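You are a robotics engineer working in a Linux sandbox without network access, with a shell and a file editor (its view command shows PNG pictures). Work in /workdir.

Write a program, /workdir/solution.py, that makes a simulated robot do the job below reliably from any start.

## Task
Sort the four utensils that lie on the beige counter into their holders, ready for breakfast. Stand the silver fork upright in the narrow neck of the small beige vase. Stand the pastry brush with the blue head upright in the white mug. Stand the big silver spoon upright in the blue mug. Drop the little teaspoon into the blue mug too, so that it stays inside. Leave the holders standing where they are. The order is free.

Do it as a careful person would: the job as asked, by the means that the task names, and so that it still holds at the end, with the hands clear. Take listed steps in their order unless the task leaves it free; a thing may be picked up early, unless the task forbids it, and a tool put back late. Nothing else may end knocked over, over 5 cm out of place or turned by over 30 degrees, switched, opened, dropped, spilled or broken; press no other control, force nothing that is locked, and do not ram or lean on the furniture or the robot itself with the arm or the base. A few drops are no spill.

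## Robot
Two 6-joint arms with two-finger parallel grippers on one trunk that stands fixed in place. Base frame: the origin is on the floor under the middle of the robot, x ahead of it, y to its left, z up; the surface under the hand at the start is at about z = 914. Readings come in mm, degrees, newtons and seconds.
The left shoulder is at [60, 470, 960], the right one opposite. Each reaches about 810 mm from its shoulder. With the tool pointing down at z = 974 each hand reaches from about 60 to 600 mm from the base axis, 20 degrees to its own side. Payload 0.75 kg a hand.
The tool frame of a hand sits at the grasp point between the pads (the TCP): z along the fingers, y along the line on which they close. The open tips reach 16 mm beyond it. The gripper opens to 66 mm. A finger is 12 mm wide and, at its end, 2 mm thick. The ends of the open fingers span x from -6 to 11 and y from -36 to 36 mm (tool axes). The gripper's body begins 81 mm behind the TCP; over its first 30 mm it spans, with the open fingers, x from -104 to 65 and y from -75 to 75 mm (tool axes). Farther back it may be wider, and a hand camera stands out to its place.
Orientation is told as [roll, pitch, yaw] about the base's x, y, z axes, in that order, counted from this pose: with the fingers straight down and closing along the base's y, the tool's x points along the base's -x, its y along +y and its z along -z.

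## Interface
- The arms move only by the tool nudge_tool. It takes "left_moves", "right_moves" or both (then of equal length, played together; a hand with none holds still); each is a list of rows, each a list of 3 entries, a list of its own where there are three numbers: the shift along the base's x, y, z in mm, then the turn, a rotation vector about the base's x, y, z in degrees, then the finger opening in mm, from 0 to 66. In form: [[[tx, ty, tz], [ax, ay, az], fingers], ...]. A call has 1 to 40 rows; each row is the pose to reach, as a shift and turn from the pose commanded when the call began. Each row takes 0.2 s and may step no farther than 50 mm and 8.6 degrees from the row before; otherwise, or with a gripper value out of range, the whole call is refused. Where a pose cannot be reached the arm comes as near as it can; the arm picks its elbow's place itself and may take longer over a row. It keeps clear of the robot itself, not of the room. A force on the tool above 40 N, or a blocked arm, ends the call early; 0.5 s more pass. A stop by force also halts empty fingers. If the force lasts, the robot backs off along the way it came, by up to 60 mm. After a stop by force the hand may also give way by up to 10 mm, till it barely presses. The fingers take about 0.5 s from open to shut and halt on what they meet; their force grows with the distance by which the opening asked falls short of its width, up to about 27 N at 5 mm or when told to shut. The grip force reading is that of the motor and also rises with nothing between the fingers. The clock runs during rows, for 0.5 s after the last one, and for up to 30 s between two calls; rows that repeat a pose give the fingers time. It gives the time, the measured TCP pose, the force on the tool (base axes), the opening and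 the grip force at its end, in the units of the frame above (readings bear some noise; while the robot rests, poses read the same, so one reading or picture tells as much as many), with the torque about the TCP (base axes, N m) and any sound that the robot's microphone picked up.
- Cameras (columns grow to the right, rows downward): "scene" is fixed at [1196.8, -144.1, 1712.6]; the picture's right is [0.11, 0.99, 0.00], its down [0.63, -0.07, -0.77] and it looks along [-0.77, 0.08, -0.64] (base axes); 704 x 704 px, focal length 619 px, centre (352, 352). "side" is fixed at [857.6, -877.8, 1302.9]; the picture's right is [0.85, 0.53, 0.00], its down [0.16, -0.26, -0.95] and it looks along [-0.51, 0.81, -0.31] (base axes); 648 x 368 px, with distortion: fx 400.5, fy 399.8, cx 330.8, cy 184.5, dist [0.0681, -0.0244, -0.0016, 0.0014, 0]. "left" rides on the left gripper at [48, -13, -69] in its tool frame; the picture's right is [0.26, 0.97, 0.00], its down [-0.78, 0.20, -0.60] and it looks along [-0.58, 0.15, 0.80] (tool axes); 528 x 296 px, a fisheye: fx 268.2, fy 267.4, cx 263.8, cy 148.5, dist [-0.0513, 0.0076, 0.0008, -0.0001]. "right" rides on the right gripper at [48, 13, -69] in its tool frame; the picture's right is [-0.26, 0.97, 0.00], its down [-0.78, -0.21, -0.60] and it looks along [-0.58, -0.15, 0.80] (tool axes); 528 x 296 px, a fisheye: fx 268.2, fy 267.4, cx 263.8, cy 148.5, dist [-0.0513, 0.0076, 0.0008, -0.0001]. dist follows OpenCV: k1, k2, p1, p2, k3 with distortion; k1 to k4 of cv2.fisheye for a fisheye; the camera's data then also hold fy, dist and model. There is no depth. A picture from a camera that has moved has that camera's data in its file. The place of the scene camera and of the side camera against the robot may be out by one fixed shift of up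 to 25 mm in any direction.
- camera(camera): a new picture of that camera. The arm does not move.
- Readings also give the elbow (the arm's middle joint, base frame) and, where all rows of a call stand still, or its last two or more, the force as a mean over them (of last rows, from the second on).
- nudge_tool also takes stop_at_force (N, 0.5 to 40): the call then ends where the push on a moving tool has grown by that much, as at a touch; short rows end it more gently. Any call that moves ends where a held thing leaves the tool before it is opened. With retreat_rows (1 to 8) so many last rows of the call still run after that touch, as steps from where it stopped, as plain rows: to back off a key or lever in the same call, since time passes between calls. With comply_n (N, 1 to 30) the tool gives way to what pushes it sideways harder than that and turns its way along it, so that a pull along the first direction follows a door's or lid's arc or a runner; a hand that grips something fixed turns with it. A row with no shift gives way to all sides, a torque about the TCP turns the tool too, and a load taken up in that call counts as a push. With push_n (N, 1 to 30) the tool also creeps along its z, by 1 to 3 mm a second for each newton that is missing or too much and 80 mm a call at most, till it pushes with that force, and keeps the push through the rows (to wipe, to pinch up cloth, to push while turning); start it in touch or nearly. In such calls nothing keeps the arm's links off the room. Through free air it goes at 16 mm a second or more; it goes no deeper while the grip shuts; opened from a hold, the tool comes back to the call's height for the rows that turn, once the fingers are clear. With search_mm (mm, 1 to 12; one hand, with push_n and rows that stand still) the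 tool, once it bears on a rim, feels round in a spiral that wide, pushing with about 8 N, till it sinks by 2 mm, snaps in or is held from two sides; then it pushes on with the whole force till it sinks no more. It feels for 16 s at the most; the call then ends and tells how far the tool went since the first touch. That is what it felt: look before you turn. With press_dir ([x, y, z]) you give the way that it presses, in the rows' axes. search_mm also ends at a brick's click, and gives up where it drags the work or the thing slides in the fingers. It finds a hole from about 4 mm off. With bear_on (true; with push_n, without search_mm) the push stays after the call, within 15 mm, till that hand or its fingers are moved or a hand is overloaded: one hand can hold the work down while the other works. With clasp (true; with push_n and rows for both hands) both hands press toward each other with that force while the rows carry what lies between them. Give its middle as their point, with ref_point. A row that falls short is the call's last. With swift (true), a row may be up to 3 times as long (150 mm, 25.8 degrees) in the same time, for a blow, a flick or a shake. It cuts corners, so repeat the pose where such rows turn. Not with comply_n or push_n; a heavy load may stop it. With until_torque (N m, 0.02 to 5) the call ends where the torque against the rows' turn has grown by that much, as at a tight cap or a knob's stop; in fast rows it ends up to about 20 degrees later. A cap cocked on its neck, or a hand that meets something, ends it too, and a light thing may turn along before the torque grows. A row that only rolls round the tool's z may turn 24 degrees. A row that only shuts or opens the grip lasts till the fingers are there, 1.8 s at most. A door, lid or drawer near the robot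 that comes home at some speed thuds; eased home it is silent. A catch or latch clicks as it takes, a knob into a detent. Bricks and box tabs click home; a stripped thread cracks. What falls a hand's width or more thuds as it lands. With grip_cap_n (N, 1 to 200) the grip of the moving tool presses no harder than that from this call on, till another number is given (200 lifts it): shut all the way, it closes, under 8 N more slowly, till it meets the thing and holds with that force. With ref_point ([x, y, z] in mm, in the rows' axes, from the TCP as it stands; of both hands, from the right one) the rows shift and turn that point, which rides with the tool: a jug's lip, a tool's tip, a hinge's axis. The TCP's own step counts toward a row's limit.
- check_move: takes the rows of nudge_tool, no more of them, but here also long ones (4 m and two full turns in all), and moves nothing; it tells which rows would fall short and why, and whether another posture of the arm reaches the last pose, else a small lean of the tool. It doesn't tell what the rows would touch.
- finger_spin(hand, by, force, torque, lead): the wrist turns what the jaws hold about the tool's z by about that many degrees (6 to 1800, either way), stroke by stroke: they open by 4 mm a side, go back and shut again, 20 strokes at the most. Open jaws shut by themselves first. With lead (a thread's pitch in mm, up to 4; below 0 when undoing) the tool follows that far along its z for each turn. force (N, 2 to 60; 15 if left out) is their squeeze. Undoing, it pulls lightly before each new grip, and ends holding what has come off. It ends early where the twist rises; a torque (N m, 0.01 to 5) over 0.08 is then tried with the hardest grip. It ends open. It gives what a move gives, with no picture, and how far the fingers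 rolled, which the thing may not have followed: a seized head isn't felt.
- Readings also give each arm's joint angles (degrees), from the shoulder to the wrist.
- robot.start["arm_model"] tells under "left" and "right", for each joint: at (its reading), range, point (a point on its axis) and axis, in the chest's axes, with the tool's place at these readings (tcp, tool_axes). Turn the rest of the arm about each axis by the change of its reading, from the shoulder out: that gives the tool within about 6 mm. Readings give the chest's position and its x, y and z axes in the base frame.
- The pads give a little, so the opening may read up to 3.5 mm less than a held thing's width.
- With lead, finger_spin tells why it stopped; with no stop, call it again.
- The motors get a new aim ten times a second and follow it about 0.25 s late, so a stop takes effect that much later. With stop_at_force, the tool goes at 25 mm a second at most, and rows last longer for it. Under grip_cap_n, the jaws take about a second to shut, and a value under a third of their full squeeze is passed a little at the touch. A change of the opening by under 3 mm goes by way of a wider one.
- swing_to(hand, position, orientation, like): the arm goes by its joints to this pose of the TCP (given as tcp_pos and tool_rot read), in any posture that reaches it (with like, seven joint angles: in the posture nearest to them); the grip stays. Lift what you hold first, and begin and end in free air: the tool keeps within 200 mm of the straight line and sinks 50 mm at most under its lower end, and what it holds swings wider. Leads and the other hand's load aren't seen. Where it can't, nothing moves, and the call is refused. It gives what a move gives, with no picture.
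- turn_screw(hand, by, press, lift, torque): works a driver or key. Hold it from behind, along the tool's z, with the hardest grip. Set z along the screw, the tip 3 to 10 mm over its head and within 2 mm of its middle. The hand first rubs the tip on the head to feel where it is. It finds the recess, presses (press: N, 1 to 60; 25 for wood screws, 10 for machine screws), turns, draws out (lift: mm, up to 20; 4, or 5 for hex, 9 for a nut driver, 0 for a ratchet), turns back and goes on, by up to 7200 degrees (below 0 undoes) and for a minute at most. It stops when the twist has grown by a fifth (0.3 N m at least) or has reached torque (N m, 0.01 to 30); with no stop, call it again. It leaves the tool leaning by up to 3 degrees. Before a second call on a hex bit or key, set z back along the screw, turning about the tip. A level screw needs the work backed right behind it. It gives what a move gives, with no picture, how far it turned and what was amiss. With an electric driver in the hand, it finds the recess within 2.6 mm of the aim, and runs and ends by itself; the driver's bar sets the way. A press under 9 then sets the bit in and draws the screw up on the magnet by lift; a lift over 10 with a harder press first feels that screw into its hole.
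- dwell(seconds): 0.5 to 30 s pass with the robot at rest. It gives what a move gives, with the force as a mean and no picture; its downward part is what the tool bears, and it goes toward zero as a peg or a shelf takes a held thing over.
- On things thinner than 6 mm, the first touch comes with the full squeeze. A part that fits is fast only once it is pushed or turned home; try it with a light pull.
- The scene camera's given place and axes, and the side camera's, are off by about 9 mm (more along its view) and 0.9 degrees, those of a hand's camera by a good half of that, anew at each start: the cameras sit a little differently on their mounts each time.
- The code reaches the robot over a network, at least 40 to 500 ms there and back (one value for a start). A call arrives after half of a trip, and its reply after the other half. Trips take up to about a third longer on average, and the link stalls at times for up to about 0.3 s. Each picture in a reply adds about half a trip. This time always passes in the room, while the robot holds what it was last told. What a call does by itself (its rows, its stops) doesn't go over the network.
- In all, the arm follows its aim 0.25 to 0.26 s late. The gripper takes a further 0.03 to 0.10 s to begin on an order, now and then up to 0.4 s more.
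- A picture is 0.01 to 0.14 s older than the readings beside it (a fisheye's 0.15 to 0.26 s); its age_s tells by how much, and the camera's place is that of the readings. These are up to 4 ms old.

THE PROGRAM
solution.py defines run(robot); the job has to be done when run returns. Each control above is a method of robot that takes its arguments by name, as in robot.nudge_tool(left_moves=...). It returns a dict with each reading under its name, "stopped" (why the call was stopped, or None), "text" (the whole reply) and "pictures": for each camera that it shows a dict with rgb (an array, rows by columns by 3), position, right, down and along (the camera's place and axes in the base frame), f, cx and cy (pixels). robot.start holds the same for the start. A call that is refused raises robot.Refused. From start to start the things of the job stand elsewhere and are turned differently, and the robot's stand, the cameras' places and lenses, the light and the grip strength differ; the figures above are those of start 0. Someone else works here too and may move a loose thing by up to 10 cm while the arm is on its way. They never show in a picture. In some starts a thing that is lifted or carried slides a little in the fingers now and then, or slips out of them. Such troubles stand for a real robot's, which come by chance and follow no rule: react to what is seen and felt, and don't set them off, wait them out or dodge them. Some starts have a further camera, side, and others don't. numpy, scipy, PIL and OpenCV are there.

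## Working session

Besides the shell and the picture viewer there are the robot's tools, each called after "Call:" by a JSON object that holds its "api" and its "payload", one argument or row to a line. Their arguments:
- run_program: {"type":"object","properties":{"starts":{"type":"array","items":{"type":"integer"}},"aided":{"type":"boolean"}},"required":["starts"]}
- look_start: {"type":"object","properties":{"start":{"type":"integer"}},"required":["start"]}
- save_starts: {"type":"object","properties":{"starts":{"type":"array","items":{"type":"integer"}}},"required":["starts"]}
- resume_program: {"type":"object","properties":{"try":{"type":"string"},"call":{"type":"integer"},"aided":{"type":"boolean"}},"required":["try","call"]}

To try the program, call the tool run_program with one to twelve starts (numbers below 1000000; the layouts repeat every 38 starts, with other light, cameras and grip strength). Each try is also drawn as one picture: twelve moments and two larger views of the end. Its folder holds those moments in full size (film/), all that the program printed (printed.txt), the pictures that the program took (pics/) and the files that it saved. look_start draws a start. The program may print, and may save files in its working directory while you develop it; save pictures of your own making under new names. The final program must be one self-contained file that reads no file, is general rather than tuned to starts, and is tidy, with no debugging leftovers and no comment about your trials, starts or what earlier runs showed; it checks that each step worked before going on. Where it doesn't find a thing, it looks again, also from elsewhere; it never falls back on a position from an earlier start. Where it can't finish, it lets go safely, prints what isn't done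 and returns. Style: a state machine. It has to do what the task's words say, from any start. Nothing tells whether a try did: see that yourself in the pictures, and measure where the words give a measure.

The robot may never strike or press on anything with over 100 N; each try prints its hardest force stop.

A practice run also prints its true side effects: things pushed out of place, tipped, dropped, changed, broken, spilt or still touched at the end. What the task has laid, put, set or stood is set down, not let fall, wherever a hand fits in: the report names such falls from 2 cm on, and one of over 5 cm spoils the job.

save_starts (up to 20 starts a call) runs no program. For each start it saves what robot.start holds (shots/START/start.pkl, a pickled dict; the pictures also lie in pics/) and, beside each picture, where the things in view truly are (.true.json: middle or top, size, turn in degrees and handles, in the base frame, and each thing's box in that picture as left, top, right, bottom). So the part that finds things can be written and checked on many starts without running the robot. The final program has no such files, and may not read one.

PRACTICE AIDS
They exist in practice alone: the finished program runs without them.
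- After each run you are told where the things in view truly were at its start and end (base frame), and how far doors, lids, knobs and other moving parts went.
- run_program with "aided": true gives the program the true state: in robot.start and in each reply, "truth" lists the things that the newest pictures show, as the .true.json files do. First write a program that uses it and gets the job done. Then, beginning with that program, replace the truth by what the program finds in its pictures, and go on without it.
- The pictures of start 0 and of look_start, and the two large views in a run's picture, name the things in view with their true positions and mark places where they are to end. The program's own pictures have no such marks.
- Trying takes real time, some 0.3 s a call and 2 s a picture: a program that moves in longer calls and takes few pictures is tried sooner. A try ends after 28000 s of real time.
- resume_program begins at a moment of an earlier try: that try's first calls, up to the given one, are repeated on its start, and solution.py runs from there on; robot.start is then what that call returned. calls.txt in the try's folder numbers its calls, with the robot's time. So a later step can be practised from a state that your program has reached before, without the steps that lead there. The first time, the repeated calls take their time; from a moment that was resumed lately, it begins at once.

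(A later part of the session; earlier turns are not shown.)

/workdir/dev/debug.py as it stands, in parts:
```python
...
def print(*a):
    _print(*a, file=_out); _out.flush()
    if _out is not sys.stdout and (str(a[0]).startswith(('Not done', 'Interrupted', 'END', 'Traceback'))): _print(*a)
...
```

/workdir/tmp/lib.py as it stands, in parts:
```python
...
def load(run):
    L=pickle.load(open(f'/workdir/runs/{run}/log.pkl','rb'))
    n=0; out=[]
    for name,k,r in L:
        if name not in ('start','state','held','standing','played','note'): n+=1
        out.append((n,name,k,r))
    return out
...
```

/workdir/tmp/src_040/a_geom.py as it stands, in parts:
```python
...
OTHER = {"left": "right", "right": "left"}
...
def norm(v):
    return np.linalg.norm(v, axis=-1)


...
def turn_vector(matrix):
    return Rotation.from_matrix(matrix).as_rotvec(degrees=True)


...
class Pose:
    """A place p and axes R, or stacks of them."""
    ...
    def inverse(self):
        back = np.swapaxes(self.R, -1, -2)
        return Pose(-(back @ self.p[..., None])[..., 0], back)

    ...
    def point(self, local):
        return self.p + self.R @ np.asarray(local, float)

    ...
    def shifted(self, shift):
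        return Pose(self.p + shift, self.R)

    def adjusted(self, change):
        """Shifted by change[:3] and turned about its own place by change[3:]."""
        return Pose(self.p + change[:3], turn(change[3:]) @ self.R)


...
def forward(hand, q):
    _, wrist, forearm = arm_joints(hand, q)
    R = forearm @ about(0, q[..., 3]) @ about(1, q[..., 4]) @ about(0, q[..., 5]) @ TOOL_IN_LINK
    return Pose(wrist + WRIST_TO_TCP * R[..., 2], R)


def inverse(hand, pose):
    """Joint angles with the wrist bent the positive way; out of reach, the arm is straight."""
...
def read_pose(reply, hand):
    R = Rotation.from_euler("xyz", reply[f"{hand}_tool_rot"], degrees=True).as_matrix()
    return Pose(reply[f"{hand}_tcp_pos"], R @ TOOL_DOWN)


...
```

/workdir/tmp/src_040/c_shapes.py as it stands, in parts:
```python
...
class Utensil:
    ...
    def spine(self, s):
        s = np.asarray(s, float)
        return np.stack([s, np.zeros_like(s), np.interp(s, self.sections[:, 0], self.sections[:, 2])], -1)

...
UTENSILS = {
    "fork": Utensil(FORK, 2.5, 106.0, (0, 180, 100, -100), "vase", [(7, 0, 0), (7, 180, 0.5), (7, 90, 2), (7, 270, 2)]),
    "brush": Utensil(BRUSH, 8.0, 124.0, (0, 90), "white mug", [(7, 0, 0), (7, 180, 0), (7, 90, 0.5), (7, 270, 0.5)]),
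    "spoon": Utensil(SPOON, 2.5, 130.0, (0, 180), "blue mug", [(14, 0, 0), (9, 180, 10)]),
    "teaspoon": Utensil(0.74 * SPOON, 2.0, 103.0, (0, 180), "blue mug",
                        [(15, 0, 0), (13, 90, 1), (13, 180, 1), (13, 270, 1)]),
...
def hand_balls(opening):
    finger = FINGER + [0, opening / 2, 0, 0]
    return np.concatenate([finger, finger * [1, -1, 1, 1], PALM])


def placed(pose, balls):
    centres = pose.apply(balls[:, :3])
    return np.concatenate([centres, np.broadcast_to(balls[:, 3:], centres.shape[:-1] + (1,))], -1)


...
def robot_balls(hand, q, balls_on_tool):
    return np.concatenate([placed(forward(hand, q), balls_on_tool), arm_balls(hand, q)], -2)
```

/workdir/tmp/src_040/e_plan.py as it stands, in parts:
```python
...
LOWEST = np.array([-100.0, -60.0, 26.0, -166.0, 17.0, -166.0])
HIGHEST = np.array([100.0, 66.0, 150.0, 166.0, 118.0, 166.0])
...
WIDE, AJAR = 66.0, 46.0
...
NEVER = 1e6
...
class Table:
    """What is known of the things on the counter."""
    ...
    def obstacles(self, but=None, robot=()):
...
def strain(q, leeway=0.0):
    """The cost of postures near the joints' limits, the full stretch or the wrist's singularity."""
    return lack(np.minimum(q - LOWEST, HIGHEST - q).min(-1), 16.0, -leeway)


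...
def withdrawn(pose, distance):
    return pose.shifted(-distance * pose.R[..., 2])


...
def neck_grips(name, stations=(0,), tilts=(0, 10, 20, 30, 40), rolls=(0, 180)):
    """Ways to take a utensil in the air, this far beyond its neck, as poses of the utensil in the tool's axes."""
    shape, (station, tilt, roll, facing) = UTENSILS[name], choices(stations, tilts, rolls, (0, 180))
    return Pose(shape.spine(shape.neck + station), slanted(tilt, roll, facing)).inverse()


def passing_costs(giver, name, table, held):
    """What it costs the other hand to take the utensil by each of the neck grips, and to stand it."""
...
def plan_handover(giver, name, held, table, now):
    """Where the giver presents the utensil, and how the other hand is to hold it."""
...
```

View /workdir/runs/041_start532/film.png

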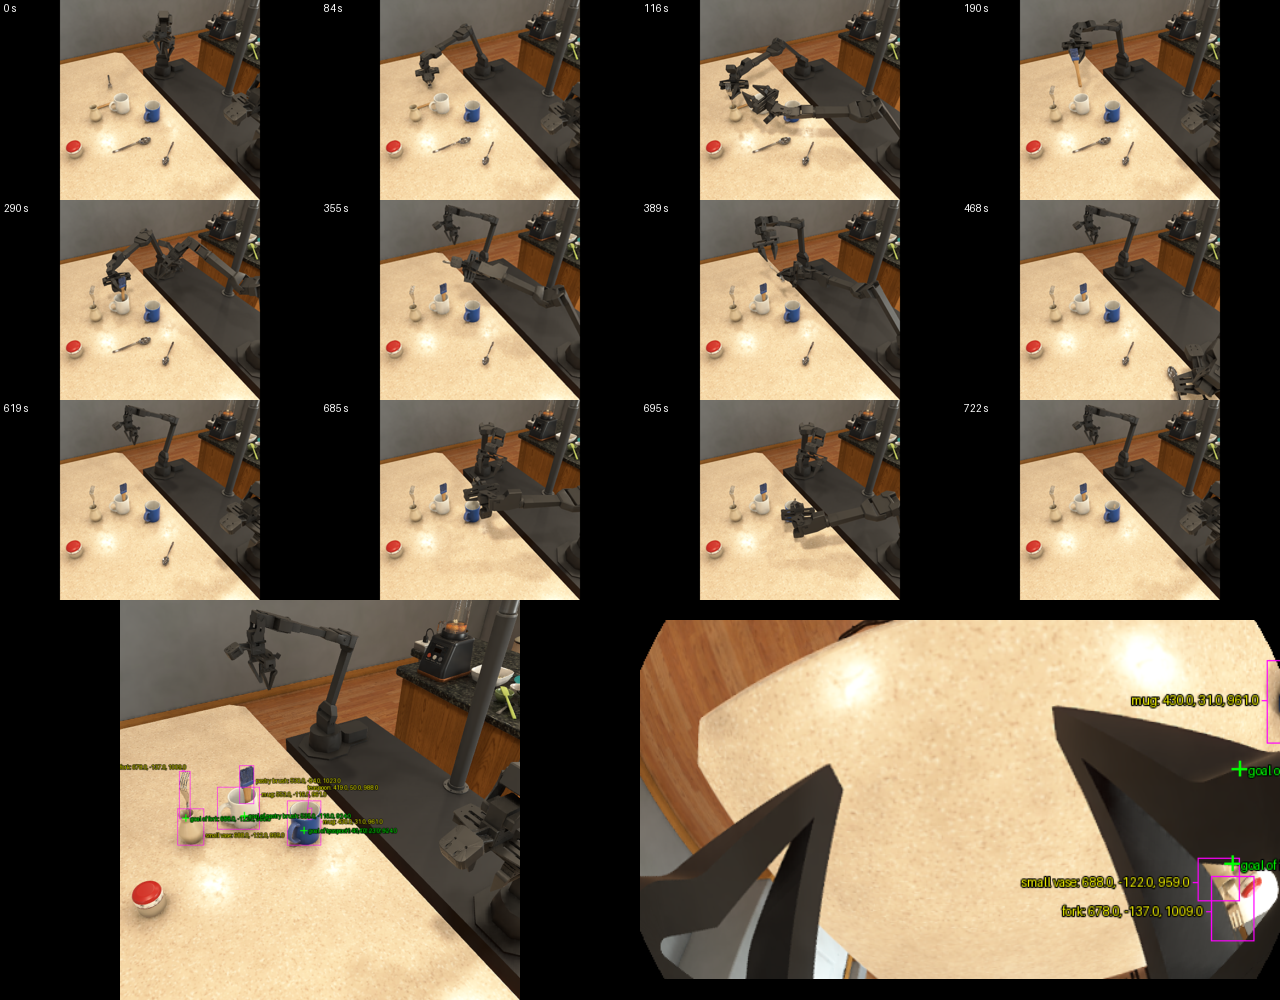

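```bash
cd /workdir; ls runs/041_start532/pics | grep png | tr '\n' ' '; cat tmp/p2.py; cat tmp/rp.py; cat src/d_sight.py
```

```text
000_left.png 000_right.png 000_scene.png 000_side.png 004_left.png 005_right.png 009_left.png 010_right.png 016_left.png 017_right.png 021_left.png 022_right.png 025_left.png 026_right.png 029_scene.png 032_scene.png 033_right.png 035_scene.png 036_right.png 047_scene.png 050_scene.png 051_left.png 054_scene.png 055_left.png 060_scene.png 061_left.png 073_scene.png 074_left.png 075_right.png 080_scene.png 081_right.png 083_scene.png 084_right.png 093_scene.png 094_right.png 097_scene.png 098_right.png 107_scene.png 109_scene.png 110_left.png 118_scene.png 119_left.png 120_right.png 128_scene.png 129_left.png 130_right.png 133_scene.png 134_right.png 143_scene.png 145_scene.png 146_left.png 150_scene.png 151_left.png 155_scene.png 156_left.png 164_scene.png 165_left.png 166_right.png 170_scene.png 171_left.png 172_scene.png 173_right.png 175_scene.png 176_right.png 178_scene.png 179_left.png 180_scene.png 181_right.png 193_scene.png 194_right.png 196_scene.png 197_right.png 204_scene.png 205_right.png 207_scene.png 208_right.png 224_scene.png 225_left.png 227_scene.png 228_left.png 239_scene.png 240_left.png 242_scene.png 243_left.png 255_scene.png 258_left.png 262_left.png 267_right.png 270_right.png 272_scene.png 274_left.png 276_left.png 279_right.png 281_right.png 283_scene.png 285_left.png 287_left.png 290_right.png 292_right.png 294_scene.png 296_left.png 298_left.png 301_right.png 303_right.png 307_scene.png 308_left.png 310_scene.png 311_left.png 319_scene.png 321_scene.png 322_right.png 325_scene.png 326_right.png 329_scene.png 330_right.png 339_scene.png 340_left.png 341_right.png 344_scene.png 345_left.png 346_right.png import sys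,glob,cv2,numpy as np
# p2.py cols run:id,id ...
cols=int(sys.argv[1]); ims=[]
for a in sys.argv[2:]:
    run,ids=a.split(':')
    for i in ids.split(','):
        f=glob.glob(f'/workdir/runs/{run}/pics/{int(i):03d}_*.png')[0]
        im=cv2.imread(f)
        if 'scene' in f:
            im=cv2.resize(im[280:502,150:546],(528,296),interpolation=cv2.INTER_CUBIC)
        cv2.putText(im,run[4:]+' '+f.split('/')[-1][:-4],(4,16),0,0.5,(0,255,255),1)
        ims.append(im)
while len(ims)%cols: ims.append(np.zeros_like(ims[0]))
cv2.imwrite('/workdir/tmp/m.png',np.vstack([np.hstack(ims[i:i+cols]) for i in range(0,len(ims),cols)]))
import sys,glob,json,pickle
exec(''.join(open(f).read() for f in sorted(glob.glob('/workdir/src/[a-z]_*.py'))))
np.set_printoptions(suppress=True,precision=2,linewidth=200)
def pic(run,i):
    f=glob.glob(f'/workdir/runs/{run}/pics/{i}*.png')[0]; d=json.load(open(f[:-3]+'json')); d['rgb']=cv2.imread(f)[...,::-1].copy(); return f.split('_')[-1][:-4],d
class R: pass
def setup(run):
    n=int(run.split('start')[1]); r=R(); r.start=pickle.load(open(f'/workdir/shots/{n%38}/start.pkl','rb'))
    mount=Calibration(r.start).mount
    for c in ('scene','left','right'): r.start['pictures'][c]=pic(run,'000_'+c)[1]
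    job=Job(r); b=job.body; b.calibration.mount=mount
    ids=sorted(f.split('/')[-1][:-4] for f in glob.glob(f'/workdir/runs/{run}/pics/*.png') if not f.split('/')[-1].startswith('000'))
    views=[b.view(c,r.start['pictures'][c]) for c in ('scene',*HANDS)]
    job.table.edge=counter_edge(views[0]); b.calibration.set_reference(views.pop(0))
    for k in range(5): views+=look(job,run,ids[2*k:2*k+2])
    for h in HANDS: b.arms[h].q=HOME
    views+=look(job,run,ids[10:11]); b.learn(views); job.table.edge=counter_edge(views[-1]); job.find_missing(views)
    return job,ids[11:]
def look(job,run,ids):
    ps=[pic(run,i) for i in ids]; b=job.body
    for c,p in ps:
        if c in HANDS: b.arms[c].q=b.view(c,p).joints
    return [b.view(c,p) for c,p in ps]
if __name__=='__main__':
    run='035_start366'; job,ids=setup(run); print(job.table.holders)
    for g in (['124','125'],['128','129'],['143','144']):
        v=look(job,run,g)
        for vs in (v,v[:1]):
          for n,p in job.table.holders.items():
            s=job.table.solids(n); f=fit_holder(n,vs,p[:2],s); e=find_holder(n,vs,job.around(p,170,2.),s)
            print(g,len(vs),n,'%.2f %.2f'%(f.quality,f.seen),f.pose.p[:2],'| %.2f %.2f'%(e.quality,e.seen),e.pose.p[:2])


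# --------------------------------------------------------------------- sight

LIGHT_AND_TINT = np.float32([[0.33, -1.0], [0.34, 0.0], [0.33, 1.0]])
CHANCE = 0.15
STEPS = np.array(list(itertools.product(np.linspace(-1, 1, 5), repeat=3)))


def edge_field(rgb, sigma, mask=None):
    """Doubled direction of the picture's edges; about 1 long on a clear edge of any contrast."""
    layers = blur(np.log(rgb.astype(np.float32) + 25) @ LIGHT_AND_TINT, sigma)
    slope = cv2.Scharr(layers, -1, 1, 0) + 1j * cv2.Scharr(layers, -1, 0, 1)
    doubled, power = (slope ** 2).sum(2), (abs(slope) ** 2).sum(2)
    grain = np.median(power if mask is None else power[mask])
    doubled = doubled / (blur(power, 2.5 * sigma) + 6 * grain + 1e-6)
    return np.dstack([doubled.real, doubled.imag]).astype(np.float32)


def own_fingers(view):
    light = view.rgb.max(2)
    dark = (light < 0.45 * np.percentile(light, 90)) & (view.rgb[..., 2] < 1.35 * view.rgb[..., 0] + 8.0)
    dark = grow(~grow(~dark, 4), 4)
    _, parts = cv2.connectedComponents(dark.astype(np.uint8))
    return grow(np.isin(parts, parts[-1]) & dark, 4)


def cover(view, solids):
    """How far each pixel sees before the robot or one of the convex solids is in the way."""
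    if "cover" not in view.cache:
        depth = np.full(view.rgb.shape[:2], 1e4, np.float32)
        far = norm(view.robot[:, :3] - view.pose.p)
        for k in np.argsort(-far):
            if (view.robot[k, :3] - view.pose.p) @ view.pose.R[:, 2] > 0.3 * far[k]:
                radius = (view.robot[k, 3] + 3) / far[k] * view.focal[0] + 2
                cv2.circle(depth, view.project(view.robot[k, :3]).astype(int).tolist(), int(radius),
                           float(far[k] - view.robot[k, 3] / 2), -1)
        if view.name in HANDS:
            depth[own_fingers(view)] = 0
        depth[:3] = depth[-3:] = depth[:, :3] = depth[:, -3:] = 0
        view.cache["cover"] = depth
    depth = view.cache["cover"].copy()
    for solid in solids:
        if ((solid - view.pose.p) @ view.pose.R[:, 2]).min() > 0:
            patch = np.zeros(depth.shape, np.uint8)
            cv2.fillConvexPoly(patch, cv2.convexHull(view.project(solid).round().astype(np.int32)), 1)
            patch = grow(patch, 2)
            depth[patch] = np.minimum(depth[patch], norm(solid - view.pose.p).min() - 20)
    return depth


def is_blue(rgb):
    return rgb[..., 2] > 1.15 * rgb[..., 0] + 4.0


def is_red(rgb):
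    return (rgb[..., 0] > 1.7 * rgb[..., 1]) & (rgb[..., 2] > 0.6 * rgb[..., 1])


@dataclass
class Sighting:
    pose: Pose
    quality: float
    seen: float
    values: np.ndarray = None


class Evidence:
    """What some views tell about a thing that is near the given pose.

    If the thing may be in a holder, `mouth` gives the middle and the radius of that holder's opening.
    """

    def __init__(self, views, outline, pose, solids, mouth=None):
        self.parts, self.mouth = [], mouth
        for view in views:
            ends, depth = outline(view, pose), cover(view, solids)
            middles = pose.apply(ends.mean(0))
            far = norm(middles - view.pose.p)
            if (sample(depth, view.project(middles), cv2.INTER_NEAREST) > far).mean() > 0.1:
                self.parts.append((view, ends, depth, far))

    def through_mouth(self, view, points):
        """Whether the points are above the rim, or seen through the opening."""
        middle, radius = self.mouth
        depth, sight = middle[2] - points[..., 2:], view.pose.p - points
        crossing = points + sight * depth / np.maximum(sight[..., 2:], 1.0)
        return (depth[..., 0] < 0) | ((norm(crossing - middle) < radius) & (depth[..., 0] < 2 * radius))

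    def measure(self, poses, slack):
        """For each pose: how well edges run along its outline, and how much of that is in sight."""
        agreement = seen = np.zeros(len(poses.p))
        for view, ends, depth, far in self.parts:
            pixel = far.mean() / view.focal[0]
            sigma = max(0.7, round(slack / pixel * 2) / 2)
            if sigma not in view.cache:
                view.cache[sigma] = edge_field(view.rgb, sigma)
            first, last = view.project(poses.apply(ends[0])), view.project(poses.apply(ends[1]))
            u, v = np.moveaxis(unit(last - first), -1, 0)
            edges = sample(view.cache[sigma], (first + last) / 2)
            along = np.tanh(edges[..., 0] * (v * v - u * u) - edges[..., 1] * 2 * u * v)
            shown = (sample(depth, (first + last) / 2, cv2.INTER_NEAREST) > far) * 1.5 / (0.3 + pixel)
            if self.mouth:
                shown *= self.through_mouth(view, poses.apply(ends.mean(0)))
            agreement, seen = agreement + (along * shown).mean(1), seen + shown.mean(1)
        return agreement, seen

    def scores(self, poses, slack):
        agreement, seen = self.measure(poses, slack)
        return agreement - CHANCE * seen

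    def climb(self, pose_of, start, spans):
        """Refines parameters, three at a time, as far as the views give a reason to; and tells what is then seen."""
        values, blocks = start, []
        for first in range(0, len(spans), 3):
            blocks.append(np.unique(STEPS @ np.eye(3, len(spans), first), axis=0) * spans)
        for scale, slack in ((1.0, 2.5), (0.5, 1.5), (0.25, 1.0), (0.1, 1.0)):
            for steps in blocks:
                trials = values + scale * steps
                scores = self.scores(pose_of(trials), slack) - 0.01 * norm((trials - start) / spans) ** 2
                values = trials[scores.argmax()]
        agreement, seen = self.measure(pose_of(values[None]), 1.0)
        return Sighting(pose_of(values), agreement[0] / (seen[0] + 0.1), seen[0], values)

    def search(self, pose_of, trials, spans, expected, doubt=np.inf):
        """Refines what is expected and the most promising of many trials; those must be clearly better to win."""
        def surprise(values):
            return 0.02 * norm((values - expected) / doubt) ** 2

        found, scores = [self.climb(pose_of, expected, spans)], self.scores(pose_of(trials), 2.5) - surprise(trials)
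        for _ in range(5):
            start = trials[scores.argmax()]
            found.append(self.climb(pose_of, start, spans))
            scores[abs((trials - start) / spans).max(1) < 1.6] = -np.inf
        weights = np.array([(one.quality - CHANCE) * one.seen - surprise(one.values) for one in found])
        return found[weights.argmax() if weights.max() > 1.25 * weights[0] + 0.08 else 0]

    def share(self, test, points):
        """The part of these points' sightings whose colour passes the test; a middling one if they are hidden."""
        passed, seen = 0.1, 0.3
        for view, _, depth, _ in self.parts:
            pixels = view.project(points(view))
            shown = sample(depth, pixels, cv2.INTER_NEAREST) > norm(points(view) - view.pose.p)
            passed, seen = passed + (shown & test(sample(view.rgb, pixels))).sum(), seen + shown.sum()
        return passed / seen


def from_above(views, chart, height, solids, feature):
    """A feature of all views, laid together on a level plane; steep and near views count most."""
    points = chart.points(COUNTER + height)
    total, weights = np.zeros((2,) + chart.shape + (1,), np.float32)
    for view in views:
        pixels, far = view.project(points), norm(points - view.pose.p)
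        shown = sample(cover(view, solids), pixels, cv2.INTER_NEAREST) > far
        if shown.sum() > 200:
            steep = (view.pose.p[2] - points[..., 2]) / far
            weight = (shown * steep ** 2 / (0.5 + far / view.focal[0]))[..., None].astype(np.float32)
            total, weights = total + weight * feature(view, pixels, shown), weights + weight
    return total / (weights + 0.03)


def level_edges(view, pixels, shown):
    return np.tanh(edge_field(sample(view.rgb, pixels), 0.8, shown))


def level_stains(view, pixels, shown):
    """How much darker or greyer than the counter around it each place is, away from the counter's edges."""
    rgb = sample(blur(view.rgb, 0.8), pixels)
    usual = np.median(rgb[shown], axis=0).astype(np.uint8)
    around = cv2.medianBlur(np.where(shown[..., None], rgb, usual), 31)
    light, tint = np.moveaxis(np.log((rgb + 25.0) / (around + 25.0)) @ LIGHT_AND_TINT, -1, 0)
    stains = np.clip(np.maximum(-2.5 * light, 0) + np.maximum(3 * tint, -tint) - 0.15, 0, 1)
    return (stains * ~grow((around < 0.55 * usual).any(2), 4))[..., None].astype(np.float32)


def rim_kernel(shape, step):
    size = int(max(shape.lips) / step) + 4
    x, y = np.mgrid[-size:size + 1, -size:size + 1] * step + 1e-6
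    band = sum(np.exp(-((np.hypot(x, y) - radius) / 2.0) ** 2) for radius in shape.lips) / (x * x + y * y)
    return np.dstack([band * (y * y - x * x), band * 2 * x * y]).astype(np.float32)


def stain_kernel(shape, step, yaw):
    size = int(shape.length / 2 / step) + 7
    x, y = np.mgrid[-size:size + 1, -size:size + 1] * step
    s, aside = x * cosd(yaw) + y * sind(yaw) + shape.length / 2, abs(y * cosd(yaw) - x * sind(yaw))
    outside = np.maximum(aside - shape.half_width(s), abs(s - shape.length / 2) - shape.length / 2)
    weight = 1 / (5 + shape.half_width(s))
    inner, margin = np.clip(1 - outside / 3, 0, 1) * weight, ((outside > 6) & (outside < 18)) * weight
    return (inner / inner.sum() - margin / margin.sum())[..., None].astype(np.float32)


def likely_places(image, chart, kernels, count):
    """The (x, y, yaw) at which the kernels, given by their yaw, answer best."""
    yaws, places = np.array(list(kernels)), []
    scores = np.array([sum(cv2.filter2D(image[..., k], -1, kernel[..., k], borderType=cv2.BORDER_CONSTANT)
                           for k in range(kernel.shape[2])) for kernel in kernels.values()])
    for _ in range(count):
        k, i, j = np.unravel_index(scores.argmax(), scores.shape)
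        places.append(np.array([*chart.xy[i, j], yaws[k]]))
        offset = chart.points(0.0) - [*chart.xy[i, j], 0.0]
        in_line = (norm(offset) <= 100) & (norm(np.cross(offset, heading(yaws[k]))) <= 15) & (len(yaws) > 1)
        scores[abs(wrap(yaws - yaws[k])) < 45] *= (norm(offset) > 25) & ~in_line
    return places


def counter_edge(scene):
    """The x at which the counter begins."""
    chart = Chart(3.0, (90.0, -500.0), (700.0, 500.0))
    rgb = sample(scene.rgb, scene.project(chart.points())).astype(np.float32)
    usual = np.median(rgb[-60:][rgb[-60:].max(2) > 0], axis=0)
    pale = (rgb > 0.62 * usual).all(2).mean(1)
    return chart.xy[3 + np.argmax(pale[6:] - pale[:-6]), 0, 0]


def upright_at(xy):
    return Pose(on_counter(xy), np.broadcast_to(np.eye(3), xy.shape[:-1] + (3, 3)))


def fit_holder(name, views, xy, solids):
    shape = HOLDERS[name]
    evidence = Evidence(views, lambda view, pose: shape.outline(view, pose.p), upright_at(xy), solids)
    found = evidence.climb(upright_at, xy, [6.0, 6.0])
    place = found.pose.p

    def wall(view):
        facing = heading(bearing(view.pose.p - place) + np.linspace(-50, 50, 5))
        return place + np.concatenate([shape.radius * facing + height * UP for height in (25, 45, 65)])

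    if name == "timer":
        found.quality *= min(1.0, 2 * evidence.share(is_red, lambda view: place + ring(20, 58, 8)))
    else:
        blue = min(1.0, 3 * evidence.share(is_blue, wall))
        found.quality *= blue if name == "blue mug" else 1 - blue
    return found


def find_holder(name, views, chart, solids):
    shape = HOLDERS[name]
    edges = from_above(views, chart, shape.height, solids, level_edges)
    places = likely_places(edges, chart, {0: rim_kernel(shape, chart.step)}, 4)
    return max((fit_holder(name, views, place[:2], solids) for place in places), key=lambda found: found.quality)


def find_handle(views, place, solids):
    """The direction in which a mug's handle points."""
    arcs = [HANDLE[:, :3] + [0, aside, 0] + out * unit(HANDLE[:, :3] - [40, 0, 52])
            for aside, out in ((-6, 0), (6, 0), (0, -5), (0, 5))]
    ends = np.concatenate([pieces(arc, 8.0) for arc in arcs], 1)
    yaws = np.arange(0.0, 360.0, 4.0)
    whole = np.concatenate([ends @ about(2, yaw).T for yaw in (0, 90, 180, 270)], 1)
    evidence = Evidence(views, lambda view, pose: whole, upright_at(place[:2]), solids)
    evidence.parts = [(view, ends, depth, np.full(ends.shape[1], far.max())) for view, _, depth, far in evidence.parts]
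    return yaws[evidence.scores(Pose(np.tile(place, (len(yaws), 1)), about(2, yaws)), 1.5).argmax()]


def lying_at(shape, roll):
    """Poses of a utensil that rests on the counter with this roll, from (x, y, yaw) of its middle."""
    rest = Pose([-shape.length / 2, 0, 0], about(0, roll))
    if roll:
        tilted = Pose(np.zeros(3), about(1, np.linspace(-12, 12, 97))) @ rest
        depths = shape.thickness / 2 * abs(cosd(roll)) - tilted.apply(shape.skin)[..., 2].min(1)
        rest = tilted[depths.argmin()].shifted(depths.min() * UP)
    return lambda place: Pose(on_counter(place[..., :2]), about(2, place[..., 2])) @ rest


def nearest_rest(shape, axes):
    return shape.rests[np.argmax(axes[2, 1] * sind(shape.rests) + axes[2, 2] * cosd(shape.rests))]


def place_of(name, lying):
    return np.r_[lying.point([UTENSILS[name].length / 2, 0, 0])[:2], bearing(lying.R[:, 0])]


def fit_lying(name, views, place, solids, roll):
    shape = UTENSILS[name]
    lying, axes = lying_at(shape, roll), about(2, place[2])
    evidence = Evidence(views, shape.outline, lying(place), solids)
    found = evidence.climb(lambda change: lying(place + change @ axes.T), np.zeros(3), [12.0, 6.0, 4.0])
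    head = found.pose.apply(shape.spine(shape.length * np.linspace(0.77, 0.95, 8)))
    blue = min(1.0, 2 * evidence.share(is_blue, lambda view: head))
    found.quality *= 0.5 + 0.5 * blue if name == "brush" else 1 - 0.3 * blue
    return found


def overlap(name, pose, other, other_pose):
    """Whether two utensils would lie along each other."""
    apart = cdist(pose.apply(UTENSILS[name].balls[:, :3]), other_pose.apply(UTENSILS[other].balls[:, :3]))
    return (apart.min(1) < 14).mean() > 0.35


def find_lying(names, views, chart, solids, known, tumbled):
    """The utensils' likeliest poses, apart from each other and from those known; the tumbled needn't be face up."""
    stains, options = from_above(views, chart, 8.0, solids, level_stains), []
    for name in names:
        kernels = {yaw: stain_kernel(UTENSILS[name], chart.step, yaw) for yaw in range(0, 360, 6)}
        rolls = UTENSILS[name].rests if name in tumbled else [0.0]
        found = [max((fit_lying(name, views, place, solids, roll) for roll in rolls), key=lambda one: one.quality)
                 for place in likely_places(stains, chart, kernels, 8)]
        free = [one for one in found if not any(overlap(name, one.pose, *other) for other in known.items())]
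        nowhere = Sighting(Pose(len(options) * 1e3 * UP, np.eye(3)), 0.0, 0.0)
        options.append([(name, one) for one in [*free, nowhere]])
    clashes = {(id(a), id(b)) for first, second in itertools.combinations(options, 2)
               for a, b in itertools.product(first, second) if overlap(a[0], a[1].pose, b[0], b[1].pose)}
    return dict(max(itertools.product(*options), key=lambda chosen: sum(one.quality for _, one in chosen)
                    - sum((id(a), id(b)) in clashes for a, b in itertools.combinations(chosen, 2))))


def mouth_of(name, place):
    holder = HOLDERS[UTENSILS[name].holder]
    return place + holder.height * UP, holder.lips[0] - 2


def between_pads(name, held):
    """The point of a held utensil's spine at which the pads grip it, in the tool's axes."""
    spine = held.apply(UTENSILS[name].spine(np.arange(UTENSILS[name].length)))
    return spine[norm((spine - [0.0, 0.0, 8.0]) * [1.0, 0.0, 0.3]).argmin()]


def fit_held(name, views, tool, held, place, solids):
    """The utensil's pose in the tool's axes, where it may have slid and swung between the pads."""
    closing, along, pivot = np.array([0.0, 1.0, 0.0]), unit(held.R[:, 0] * [1, 0, 1]), between_pads(name, held)
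    across = np.cross(along, closing)

    def pose_of(change):
        aside, skew, roll, slide, shift, swing = np.moveaxis(change[..., None], -2, 0)
        turned = Pose(pivot + aside * closing, turn(swing * closing) @ turn(skew * across + roll * along))
        return tool @ turned @ Pose(held.p - pivot + slide * along + shift * across, held.R)

    evidence = Evidence(views, UTENSILS[name].outline, tool @ held, solids, mouth_of(name, place))
    trials = choices((-3, 0, 3), (0,), (0,), np.arange(-24, 25, 6), np.arange(-6, 7, 3), np.arange(-44, 45, 2)).T
    found = evidence.search(pose_of, trials, [3.0, 2.0, 8.0, 5.0, 3.0, 2.0], np.zeros(6), [5, 4, 20, 10, 5, 15])
    return replace(found, pose=tool.inverse() @ found.pose)


def rolled(name, held, roll):
    """A held utensil's pose, turned about its length between the pads; turned on edge, they press its spine flat."""
    pivot = Pose(between_pads(name, held), np.eye(3))
    behind, ahead = UTENSILS[name].spine(held.inverse().point(pivot.p)[0] + np.array([-6.0, 6.0]))
    axis = held.R @ unit((ahead - behind) * [1, 0, abs(sind(roll))])
    return pivot.adjusted(np.r_[0, 0, 0, roll * axis]) @ pivot.inverse() @ held


def fit_standing(name, views, place, solids, stance):
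    """The pose of a utensil that stands in its holder, where it was last in the given stance."""
    shape, holder = UTENSILS[name], HOLDERS[UTENSILS[name].holder]
    evidence = Evidence(views, shape.outline, leaning(name, place, stance), solids, mouth_of(name, place))
    most = np.degrees(np.arctan((holder.bore + holder.radius - 5) / holder.depth)) + 3
    trials = choices(np.arange(0, 360, 6), np.arange(2, most, 2), np.arange(0, 360, 45)).T
    return evidence.search(lambda trial: leaning(name, place, np.moveaxis(trial, -1, 0)),
                           trials, [6.0, 2.0, 25.0], stance[:3])
```

```bash
cd /workdir; python tmp/p2.py 3 041_start532:194,197,205,208,225,240,258,262,274,276,285,287,296,298,345
```

```text
(no output)
```

View /workdir/tmp/m.png

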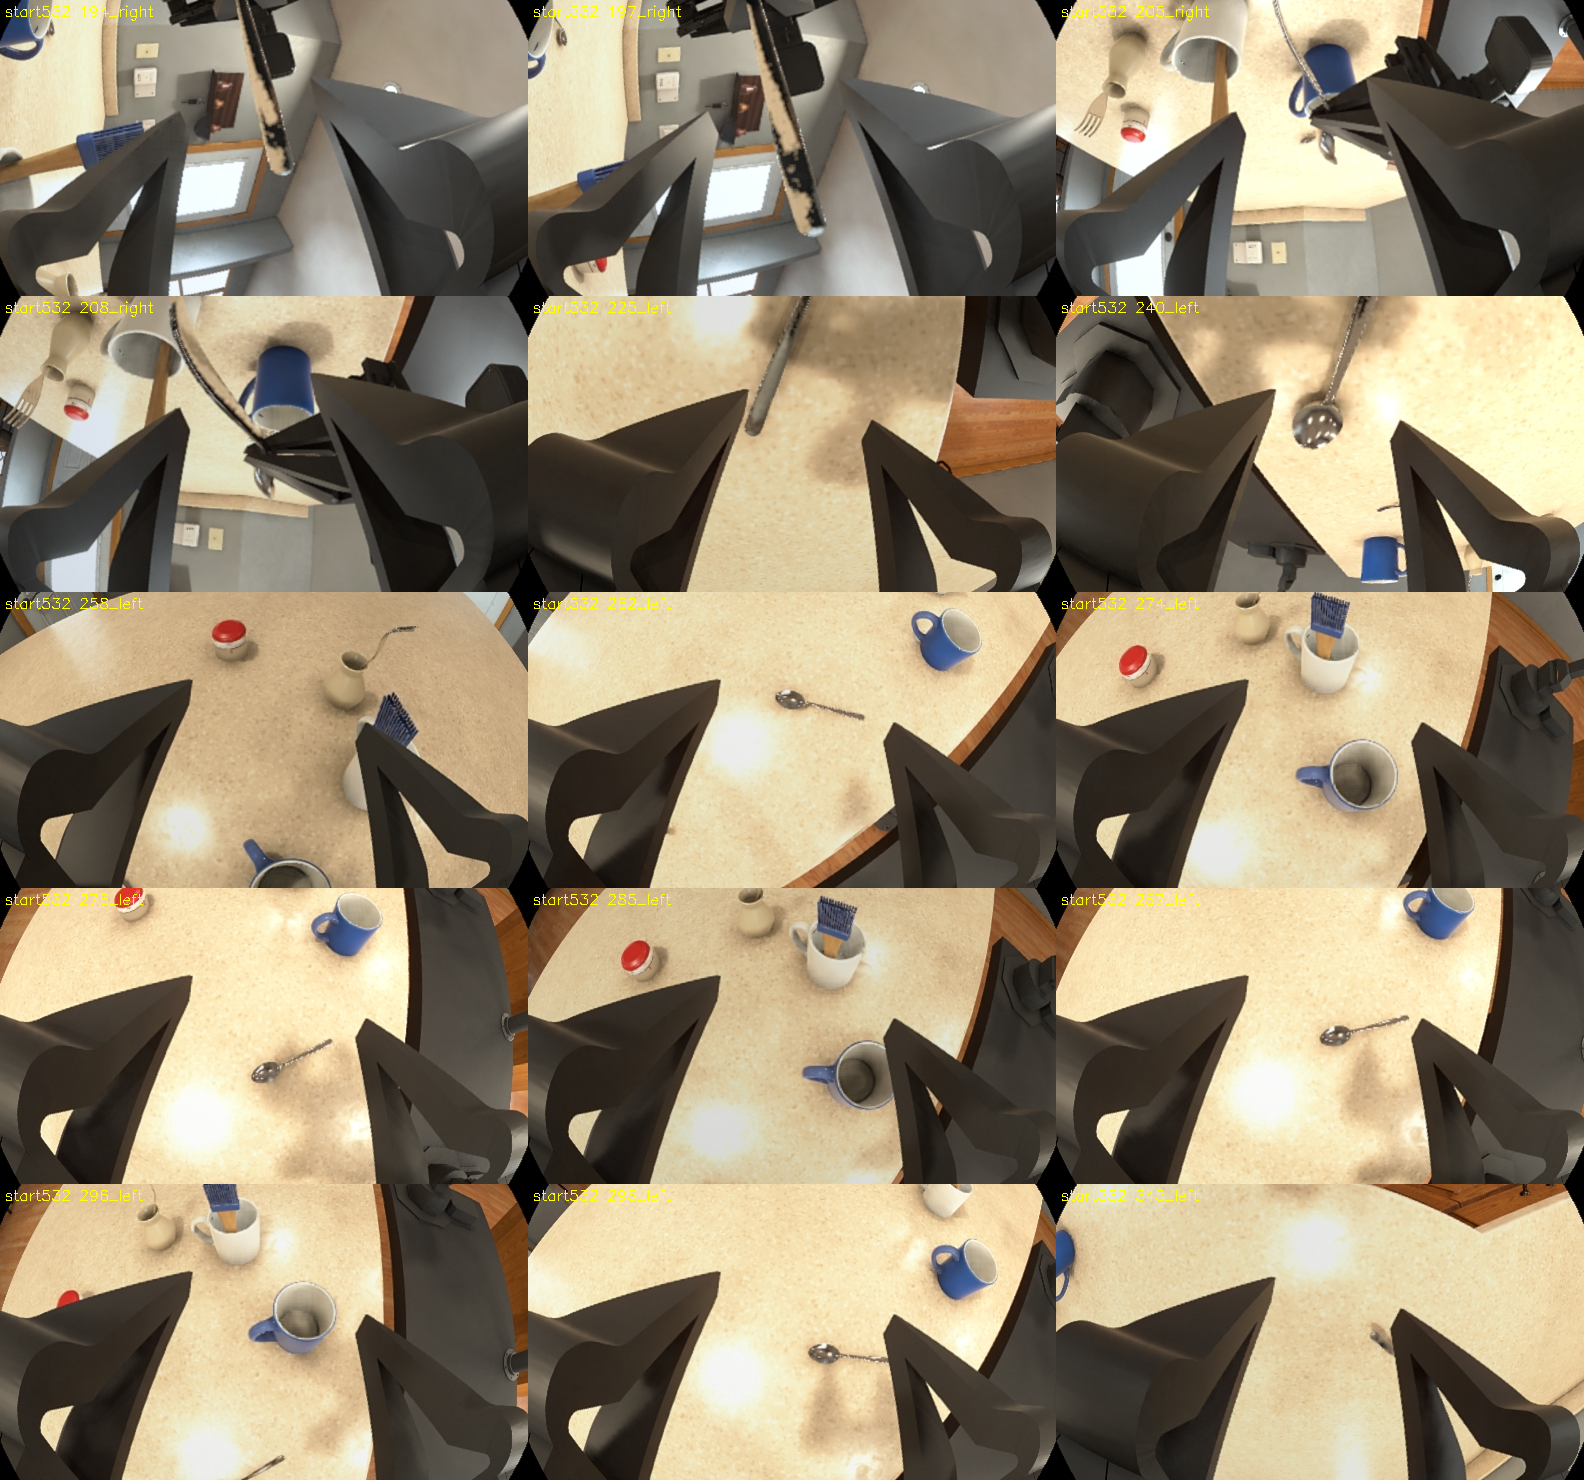

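```bash
cd /workdir; cat > tmp/ho.py <<'E'
import sys,glob,pickle
exec(''.join(open(f).read() for f in sorted(glob.glob('/workdir/src/[a-z]_*.py'))))
np.set_printoptions(suppress=True,precision=0,linewidth=200)
import os
if not os.path.exists('tmp/ho.pkl'):
    cases=[]
    for f in sorted(glob.glob('runs/0[123]*_start*/log.pkl')):
        try: L=pickle.load(open(f,'rb'))
        except Exception: continue
        last=None
        for n,k,r in L:
            if n=='nudge_tool': last=r
            if n=='state' and k['state']=='hand_over' and 'standing' in k:
                cases.append((f.split('/')[1],k,{a:b for a,b in last.items() if a not in('pictures','truth')}))
    pickle.dump(cases,open('tmp/ho.pkl','wb'))
cases=pickle.load(open('tmp/ho.pkl','rb')); print(len(cases))
rng=np.random.default_rng(1); tot=[]
for run,k,r in cases[-int(sys.argv[1]):]:
    t=Table(k['edge'],k['holders'],k['handles'],{n:Pose(*p) for n,p in k['lying'].items()},{n:Pose(*p) for n,p in k['standing'].items()})
    g=k['hand']; held=Pose(*k['held']); now=inverse(g,read_pose(r,g))
    plan=plan_handover(g,k['name'],held,t,now)
    if plan is None: print(run,'none'); continue
    giving,grip=plan; tk=giving@held@grip.inverse(); q=inverse(OTHER[g],tk); qg=inverse(g,giving)
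    bad=0
    for _ in range(200):
        h=held.adjusted(rng.normal(0,[3,2,3,4,4,4])); p=giving.shifted(rng.normal(0,[2,2,5]))@h@grip.inverse(); qq=inverse(OTHER[g],p)
        bad+= strain(qq,9.)>=NEVER or norm(forward(OTHER[g],qq).p-p.p)>1 or abs(qq-inverse(OTHER[g],withdrawn(tk,30.))).max()>42
    ob=t.obstacles(k['name'])
    gap=min(ob.gap(robot_balls(g,qg,np.concatenate([hand_balls(AJAR),placed(held,UTENSILS[k['name']].balls)]))),ob.gap(robot_balls(OTHER[g],q,hand_balls(AJAR))))
    pc=passing_costs(g,k['name'],t,held); gi=norm(neck_grips(k['name']).p-grip.p).argmin()
    tot.append((bad/2,gap,giving.p[0]-t.edge,giving.p[2]))
    print(run,k['name'],g[0],giving.p,'edge %.0f'%t.edge,'taker',q,'margin %.0f'%np.minimum(q-LOWEST,HIGHEST-q).min(),'giver %.0f'%np.minimum(qg-LOWEST,HIGHEST-qg).min(),'gap %.0f'%gap,'bad %.0f%%'%(bad/2))
print(np.mean(tot,0).round(1).tolist())
E
time python tmp/ho.py 36
```

```text
24
011_start153 fork r [ 539.  -19. 1102.] edge 264 taker [-33.  33.  57. -74.  56. 139.] margin 27 giver 27 gap 81 bad 0%
011_start159 fork r [ 493.  -18. 1084.] edge 270 taker [ -31.   37.   65. -102.   72.  134.] margin 29 giver 16 gap 70 bad 0%
011_start78 fork r [ 552.  -47. 1218.] edge 363 taker [-33.  38.  47. -91.  54.  21.] margin 21 giver 13 gap 109 bad 2%
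012_start190 spoon l [ 391. -133. 1129.] edge 261 taker [  18.    7.  114.  116.   84. -108.] margin 34 giver 18 gap 69 bad 0%
012_start194 fork r [ 506.    4. 1128.] edge 321 taker [-26.  46.  40. -95.  71.  54.] margin 14 giver 28 gap 72 bad 14%
012_start24 spoon l [ 406.  121. 1159.] edge 213 taker [ 68.  26.  65. -68.  45.   7.] margin 28 giver 23 gap 81 bad 0%
012_start24 teaspoon l [ 453.   60. 1213.] edge 213 taker [ 49.  23.  45.  20.  47. -30.] margin 19 giver 21 gap 74 bad 14%
012_start27 teaspoon l [ 535.   54. 1182.] edge 327 taker [  32.   37.   57.  110.   57. -132.] margin 29 giver 18 gap 70 bad 0%
021_start275 fork r [ 454.  -75. 1093.] edge 222 taker [ -41.   27.   72.  -90.   35. -126.] margin 18 giver 26 gap 77 bad 0%
036_start366 spoon l [ 434.   66. 1175.] edge 210 taker [ 66.  21.  74. -89.  51.  -1.] margin 34 giver 20 gap 62 bad 0%
036_start366 spoon l [ 368.  101. 1124.] edge 210 taker [  69.   19.   94. -114.   33.   84.] margin 16 giver 29 gap 62 bad 0%
036_start366 teaspoon l [ 430.  -69. 1215.] edge 210 taker [21. 19. 73. 99. 81. 92.] margin 37 giver 18 gap 73 bad 0%
036_start366 teaspoon l [ 390.   49. 1237.] edge 210 taker [  41.   15.   63.   66.   58. -128.] margin 37 giver 18 gap 80 bad 0%
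037_start13 spoon l [ 457.  -31. 1185.] edge 270 taker [  27.   36.   63.   97.   74. -131.] margin 30 giver 18 gap 76 bad 0%
037_start24 spoon l [ 449.   72. 1153.] edge 213 taker [ 47.  27.  53.  15.  52. -51.] margin 27 giver 47 gap 81 bad 0%
037_start24 spoon l [ 420.   84. 1153.] edge 213 taker [ 52.  25.  54.   4.  52. -54.] margin 28 giver 47 gap 97 bad 1%
037_start24 teaspoon l [ 430.  100. 1220.] edge 213 taker [ 48.  23.  52.  45.  36. 143.] margin 19 giver 31 gap 115 bad 4%
037_start3 spoon l [ 407.  -60. 1179.] edge 270 taker [  55.    3.  121. -152.   52.  -64.] margin 14 giver 13 gap 76 bad 0%
038_start328 spoon l [ 426.  139. 1126.] edge 210 taker [  63.   35.   76. -138.   42.   69.] margin 25 giver 36 gap 69 bad 0%
038_start328 teaspoon l [ 428.  -31. 1202.] edge 210 taker [ 25.  29.  52.  88.  84. 110.] margin 26 giver 23 gap 68 bad 4%
039_start24 spoon l [ 416.  196. 1113.] edge 213 taker [ 67.  43.  44. -61.  39. -15.] margin 18 giver 19 gap 87 bad 2%
039_start24 teaspoon l [ 446.  -20. 1226.] edge 213 taker [37.  3. 79. 64. 41. 81.] margin 24 giver 22 gap 76 bad 0%
039_start7 fork r [ 445.  -46. 1112.] edge 264 taker [-40.  28.  60. -61.  40.  18.] margin 23 giver 25 gap 69 bad 0%
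039_start7 fork r [ 523.  -57. 1083.] edge 264 taker [ -33.   46.   50. -108.   64.  119.] margin 20 giver 19 gap 93 bad 0%
[1.7, 78.7, 206.4, 1158.8]
real	0m19.393s
user	0m10.763s
sys	0m1.533s
```

```bash
cd /workdir; cat > tmp/ho2.py <<'E'
import sys,glob,pickle
exec(''.join(open(f).read() for f in sorted(glob.glob('/workdir/src/[a-z]_*.py'))))
np.set_printoptions(suppress=True,precision=0,linewidth=200)
for f in sorted(glob.glob('runs/03[6-9]_start*/log.pkl')):
    if 'HAND_OVER' not in open(f[:-7]+'debug.txt').read(): continue
    L=pickle.load(open(f,'rb')); st=None
    for n,k,r in L:
        if n=='state':
            if st and st['state']=='hand_over': print('   ->',k['state'],'taker last q',q)
            st=k
            if k['state']=='hand_over': h0=Pose(*k['held']); print(f.split('/')[1],k['name'],k['option'])
        if n=='nudge_tool' and st and st['hand']: q=inverse(OTHER[st['hand']],read_pose(r,OTHER[st['hand']]))
        if n=='held' and st['state']=='hand_over':
            h=Pose(*k['found']); sh=UTENSILS[k['name']]
            print('   turn in utensil axes',turn_vector(h0.R.T@h.R),'neck shift',h.point(sh.spine(sh.neck))-h0.point(sh.spine(sh.neck)))
E
python tmp/ho2.py
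```

```text
036_start366 spoon [ 72. -40.  -7.   0.]
   -> recover taker last q [  1. -19.  91.  -1. 107.  -0.]
036_start366 spoon [ 72. -40.  -7.   0.]
   turn in utensil axes [ 1. -1.  0.] neck shift [ 0.  1. -0.]
   turn in utensil axes [4. 0. 1.] neck shift [0. 2. 0.]
   -> route taker last q [  72.   27.   90. -119.   61.   70.]
036_start366 teaspoon [ 53. -20.   0.   0.]
   turn in utensil axes [ 9. -1. -1.] neck shift [ 4. -1. -3.]
   turn in utensil axes [13. -0. -1.] neck shift [ 3. -1. -1.]
   -> recover taker last q [ 52.  34.  38.  49.  46. -81.]
036_start366 teaspoon [ 53. -20.   0.   0.]
   turn in utensil axes [ 1. -0.  1.] neck shift [-3.  2.  1.]
   turn in utensil axes [0. 1. 1.] neck shift [ 2.  3. -1.]
   -> route taker last q [ 57.  31.  54.  37.  35. -28.]
037_start13 spoon [ 80. -10.   0.   0.]
   turn in utensil axes [ 4.  1. -2.] neck shift [ 1.  0. -0.]
   turn in utensil axes [-100.    6.   20.] neck shift [-4. -2.  2.]
   turn in utensil axes [83.  0. -9.] neck shift [ 2.  4. -4.]
   turn in utensil axes [ 3.  1. -2.] neck shift [ 0.  1. -1.]
   turn in utensil axes [-82.  12.  21.] neck shift [ 7. -1.  1.]
   turn in utensil axes [81.  0. -9.] neck shift [ 2.  2. -2.]
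   -> route taker last q [ 35.  21.  58.  53.  52. -94.]
037_start24 spoon [ 72. -40.  -7.   0.]
   -> recover taker last q [  1. -19.  91.  -1. 107.  -0.]
037_start24 spoon [ 72. -40.  -7.   0.]
   turn in utensil axes [-2.  0.  2.] neck shift [0. 3. 0.]
   turn in utensil axes [-13.  -0.   2.] neck shift [-0.  2.  1.]
   -> route taker last q [ 64.   1.  95. -61.  40.   1.]
037_start24 teaspoon [ 53. -20.   0.   0.]
   turn in utensil axes [ 4.  1. -2.] neck shift [ 4. -1.  0.]
   turn in utensil axes [ 5. -1. -2.] neck shift [ 8. -1. -3.]
   -> route taker last q [ 50.  32.  45.  40.  54. -59.]
037_start3 spoon [ 72. -40.  13.   0.]
   turn in utensil axes [-2. -2.  0.] neck shift [ 0.  1. -0.]
   turn in utensil axes [ 1. -3. -1.] neck shift [-2.  2.  1.]
   -> route taker last q [  75.    5.  122. -108.   68.  -82.]
038_start328 spoon [ 72. -40.  -7.   0.]
   turn in utensil axes [-5. -3.  1.] neck shift [-0. -0. -1.]
   turn in utensil axes [ 0. -3.  2.] neck shift [-2.  3.  1.]
   -> route taker last q [  69.   29.   93. -143.   50.  105.]
038_start328 teaspoon [ 53. -20.   0.   0.]
   turn in utensil axes [ 0.  0. -0.] neck shift [ 8. -4. -2.]
   turn in utensil axes [ 3. -2. -1.] neck shift [ 7. -3. -3.]
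   -> route taker last q [ 35.  12.  61.  58.  58. 146.]
039_start24 spoon [ 72. -40.  -7.   0.]
   turn in utensil axes [ 2. -1.  1.] neck shift [ 1.  3. -2.]
   turn in utensil axes [179.  -1.   1.] neck shift [-16.  -2. -11.]
   turn in utensil axes [-2. -3.  0.] neck shift [-1.  1. -0.]
   turn in utensil axes [-175.    2.   -2.] neck shift [ -5.  -4. -14.]
   -> route taker last q [ 58.  27.  51. -22.  35. -19.]
039_start24 teaspoon [ 45. -20.   0.   0.]
   turn in utensil axes [4. 1. 0.] neck shift [ 7.  0. -1.]
   turn in utensil axes [178.   0.  -0.] neck shift [  2.   1. -14.]
   turn in utensil axes [ 8.  1. -1.] neck shift [13.  0. -3.]
   turn in utensil axes [-180.   -2.    1.] neck shift [  8.   1. -15.]
   -> route taker last q [  68.   25.   90. -155.   40.  119.]
039_start7 fork [48. 10.  0.  0.]
   turn in utensil axes [ 1.  1. -1.] neck shift [-2. -2. -1.]
   turn in utensil axes [179.  -2.   1.] neck shift [ 1. -1. 13.]
   turn in utensil axes [ -1. -16.  -3.] neck shift [ -6.  -6. -21.]
   turn in utensil axes [-167.    2.  -24.] neck shift [-10.  -6. -11.]
   -> recover taker last q [-41.  29.  58. -59.  36.  66.]
039_start7 fork [48. 10.  0.  0.]
   turn in utensil axes [-1. 12.  1.] neck shift [ 3.  3. 17.]
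   turn in utensil axes [-177.   -1.   10.] neck shift [ 3.  3. 23.]
   turn in utensil axes [ 2. 15.  2.] neck shift [ 1.  4. 22.]
   turn in utensil axes [-170.   -2.   17.] neck shift [-0.  5. 28.]
   -> route taker last q [-32.  28.  71. -90.  65. 105.]
```

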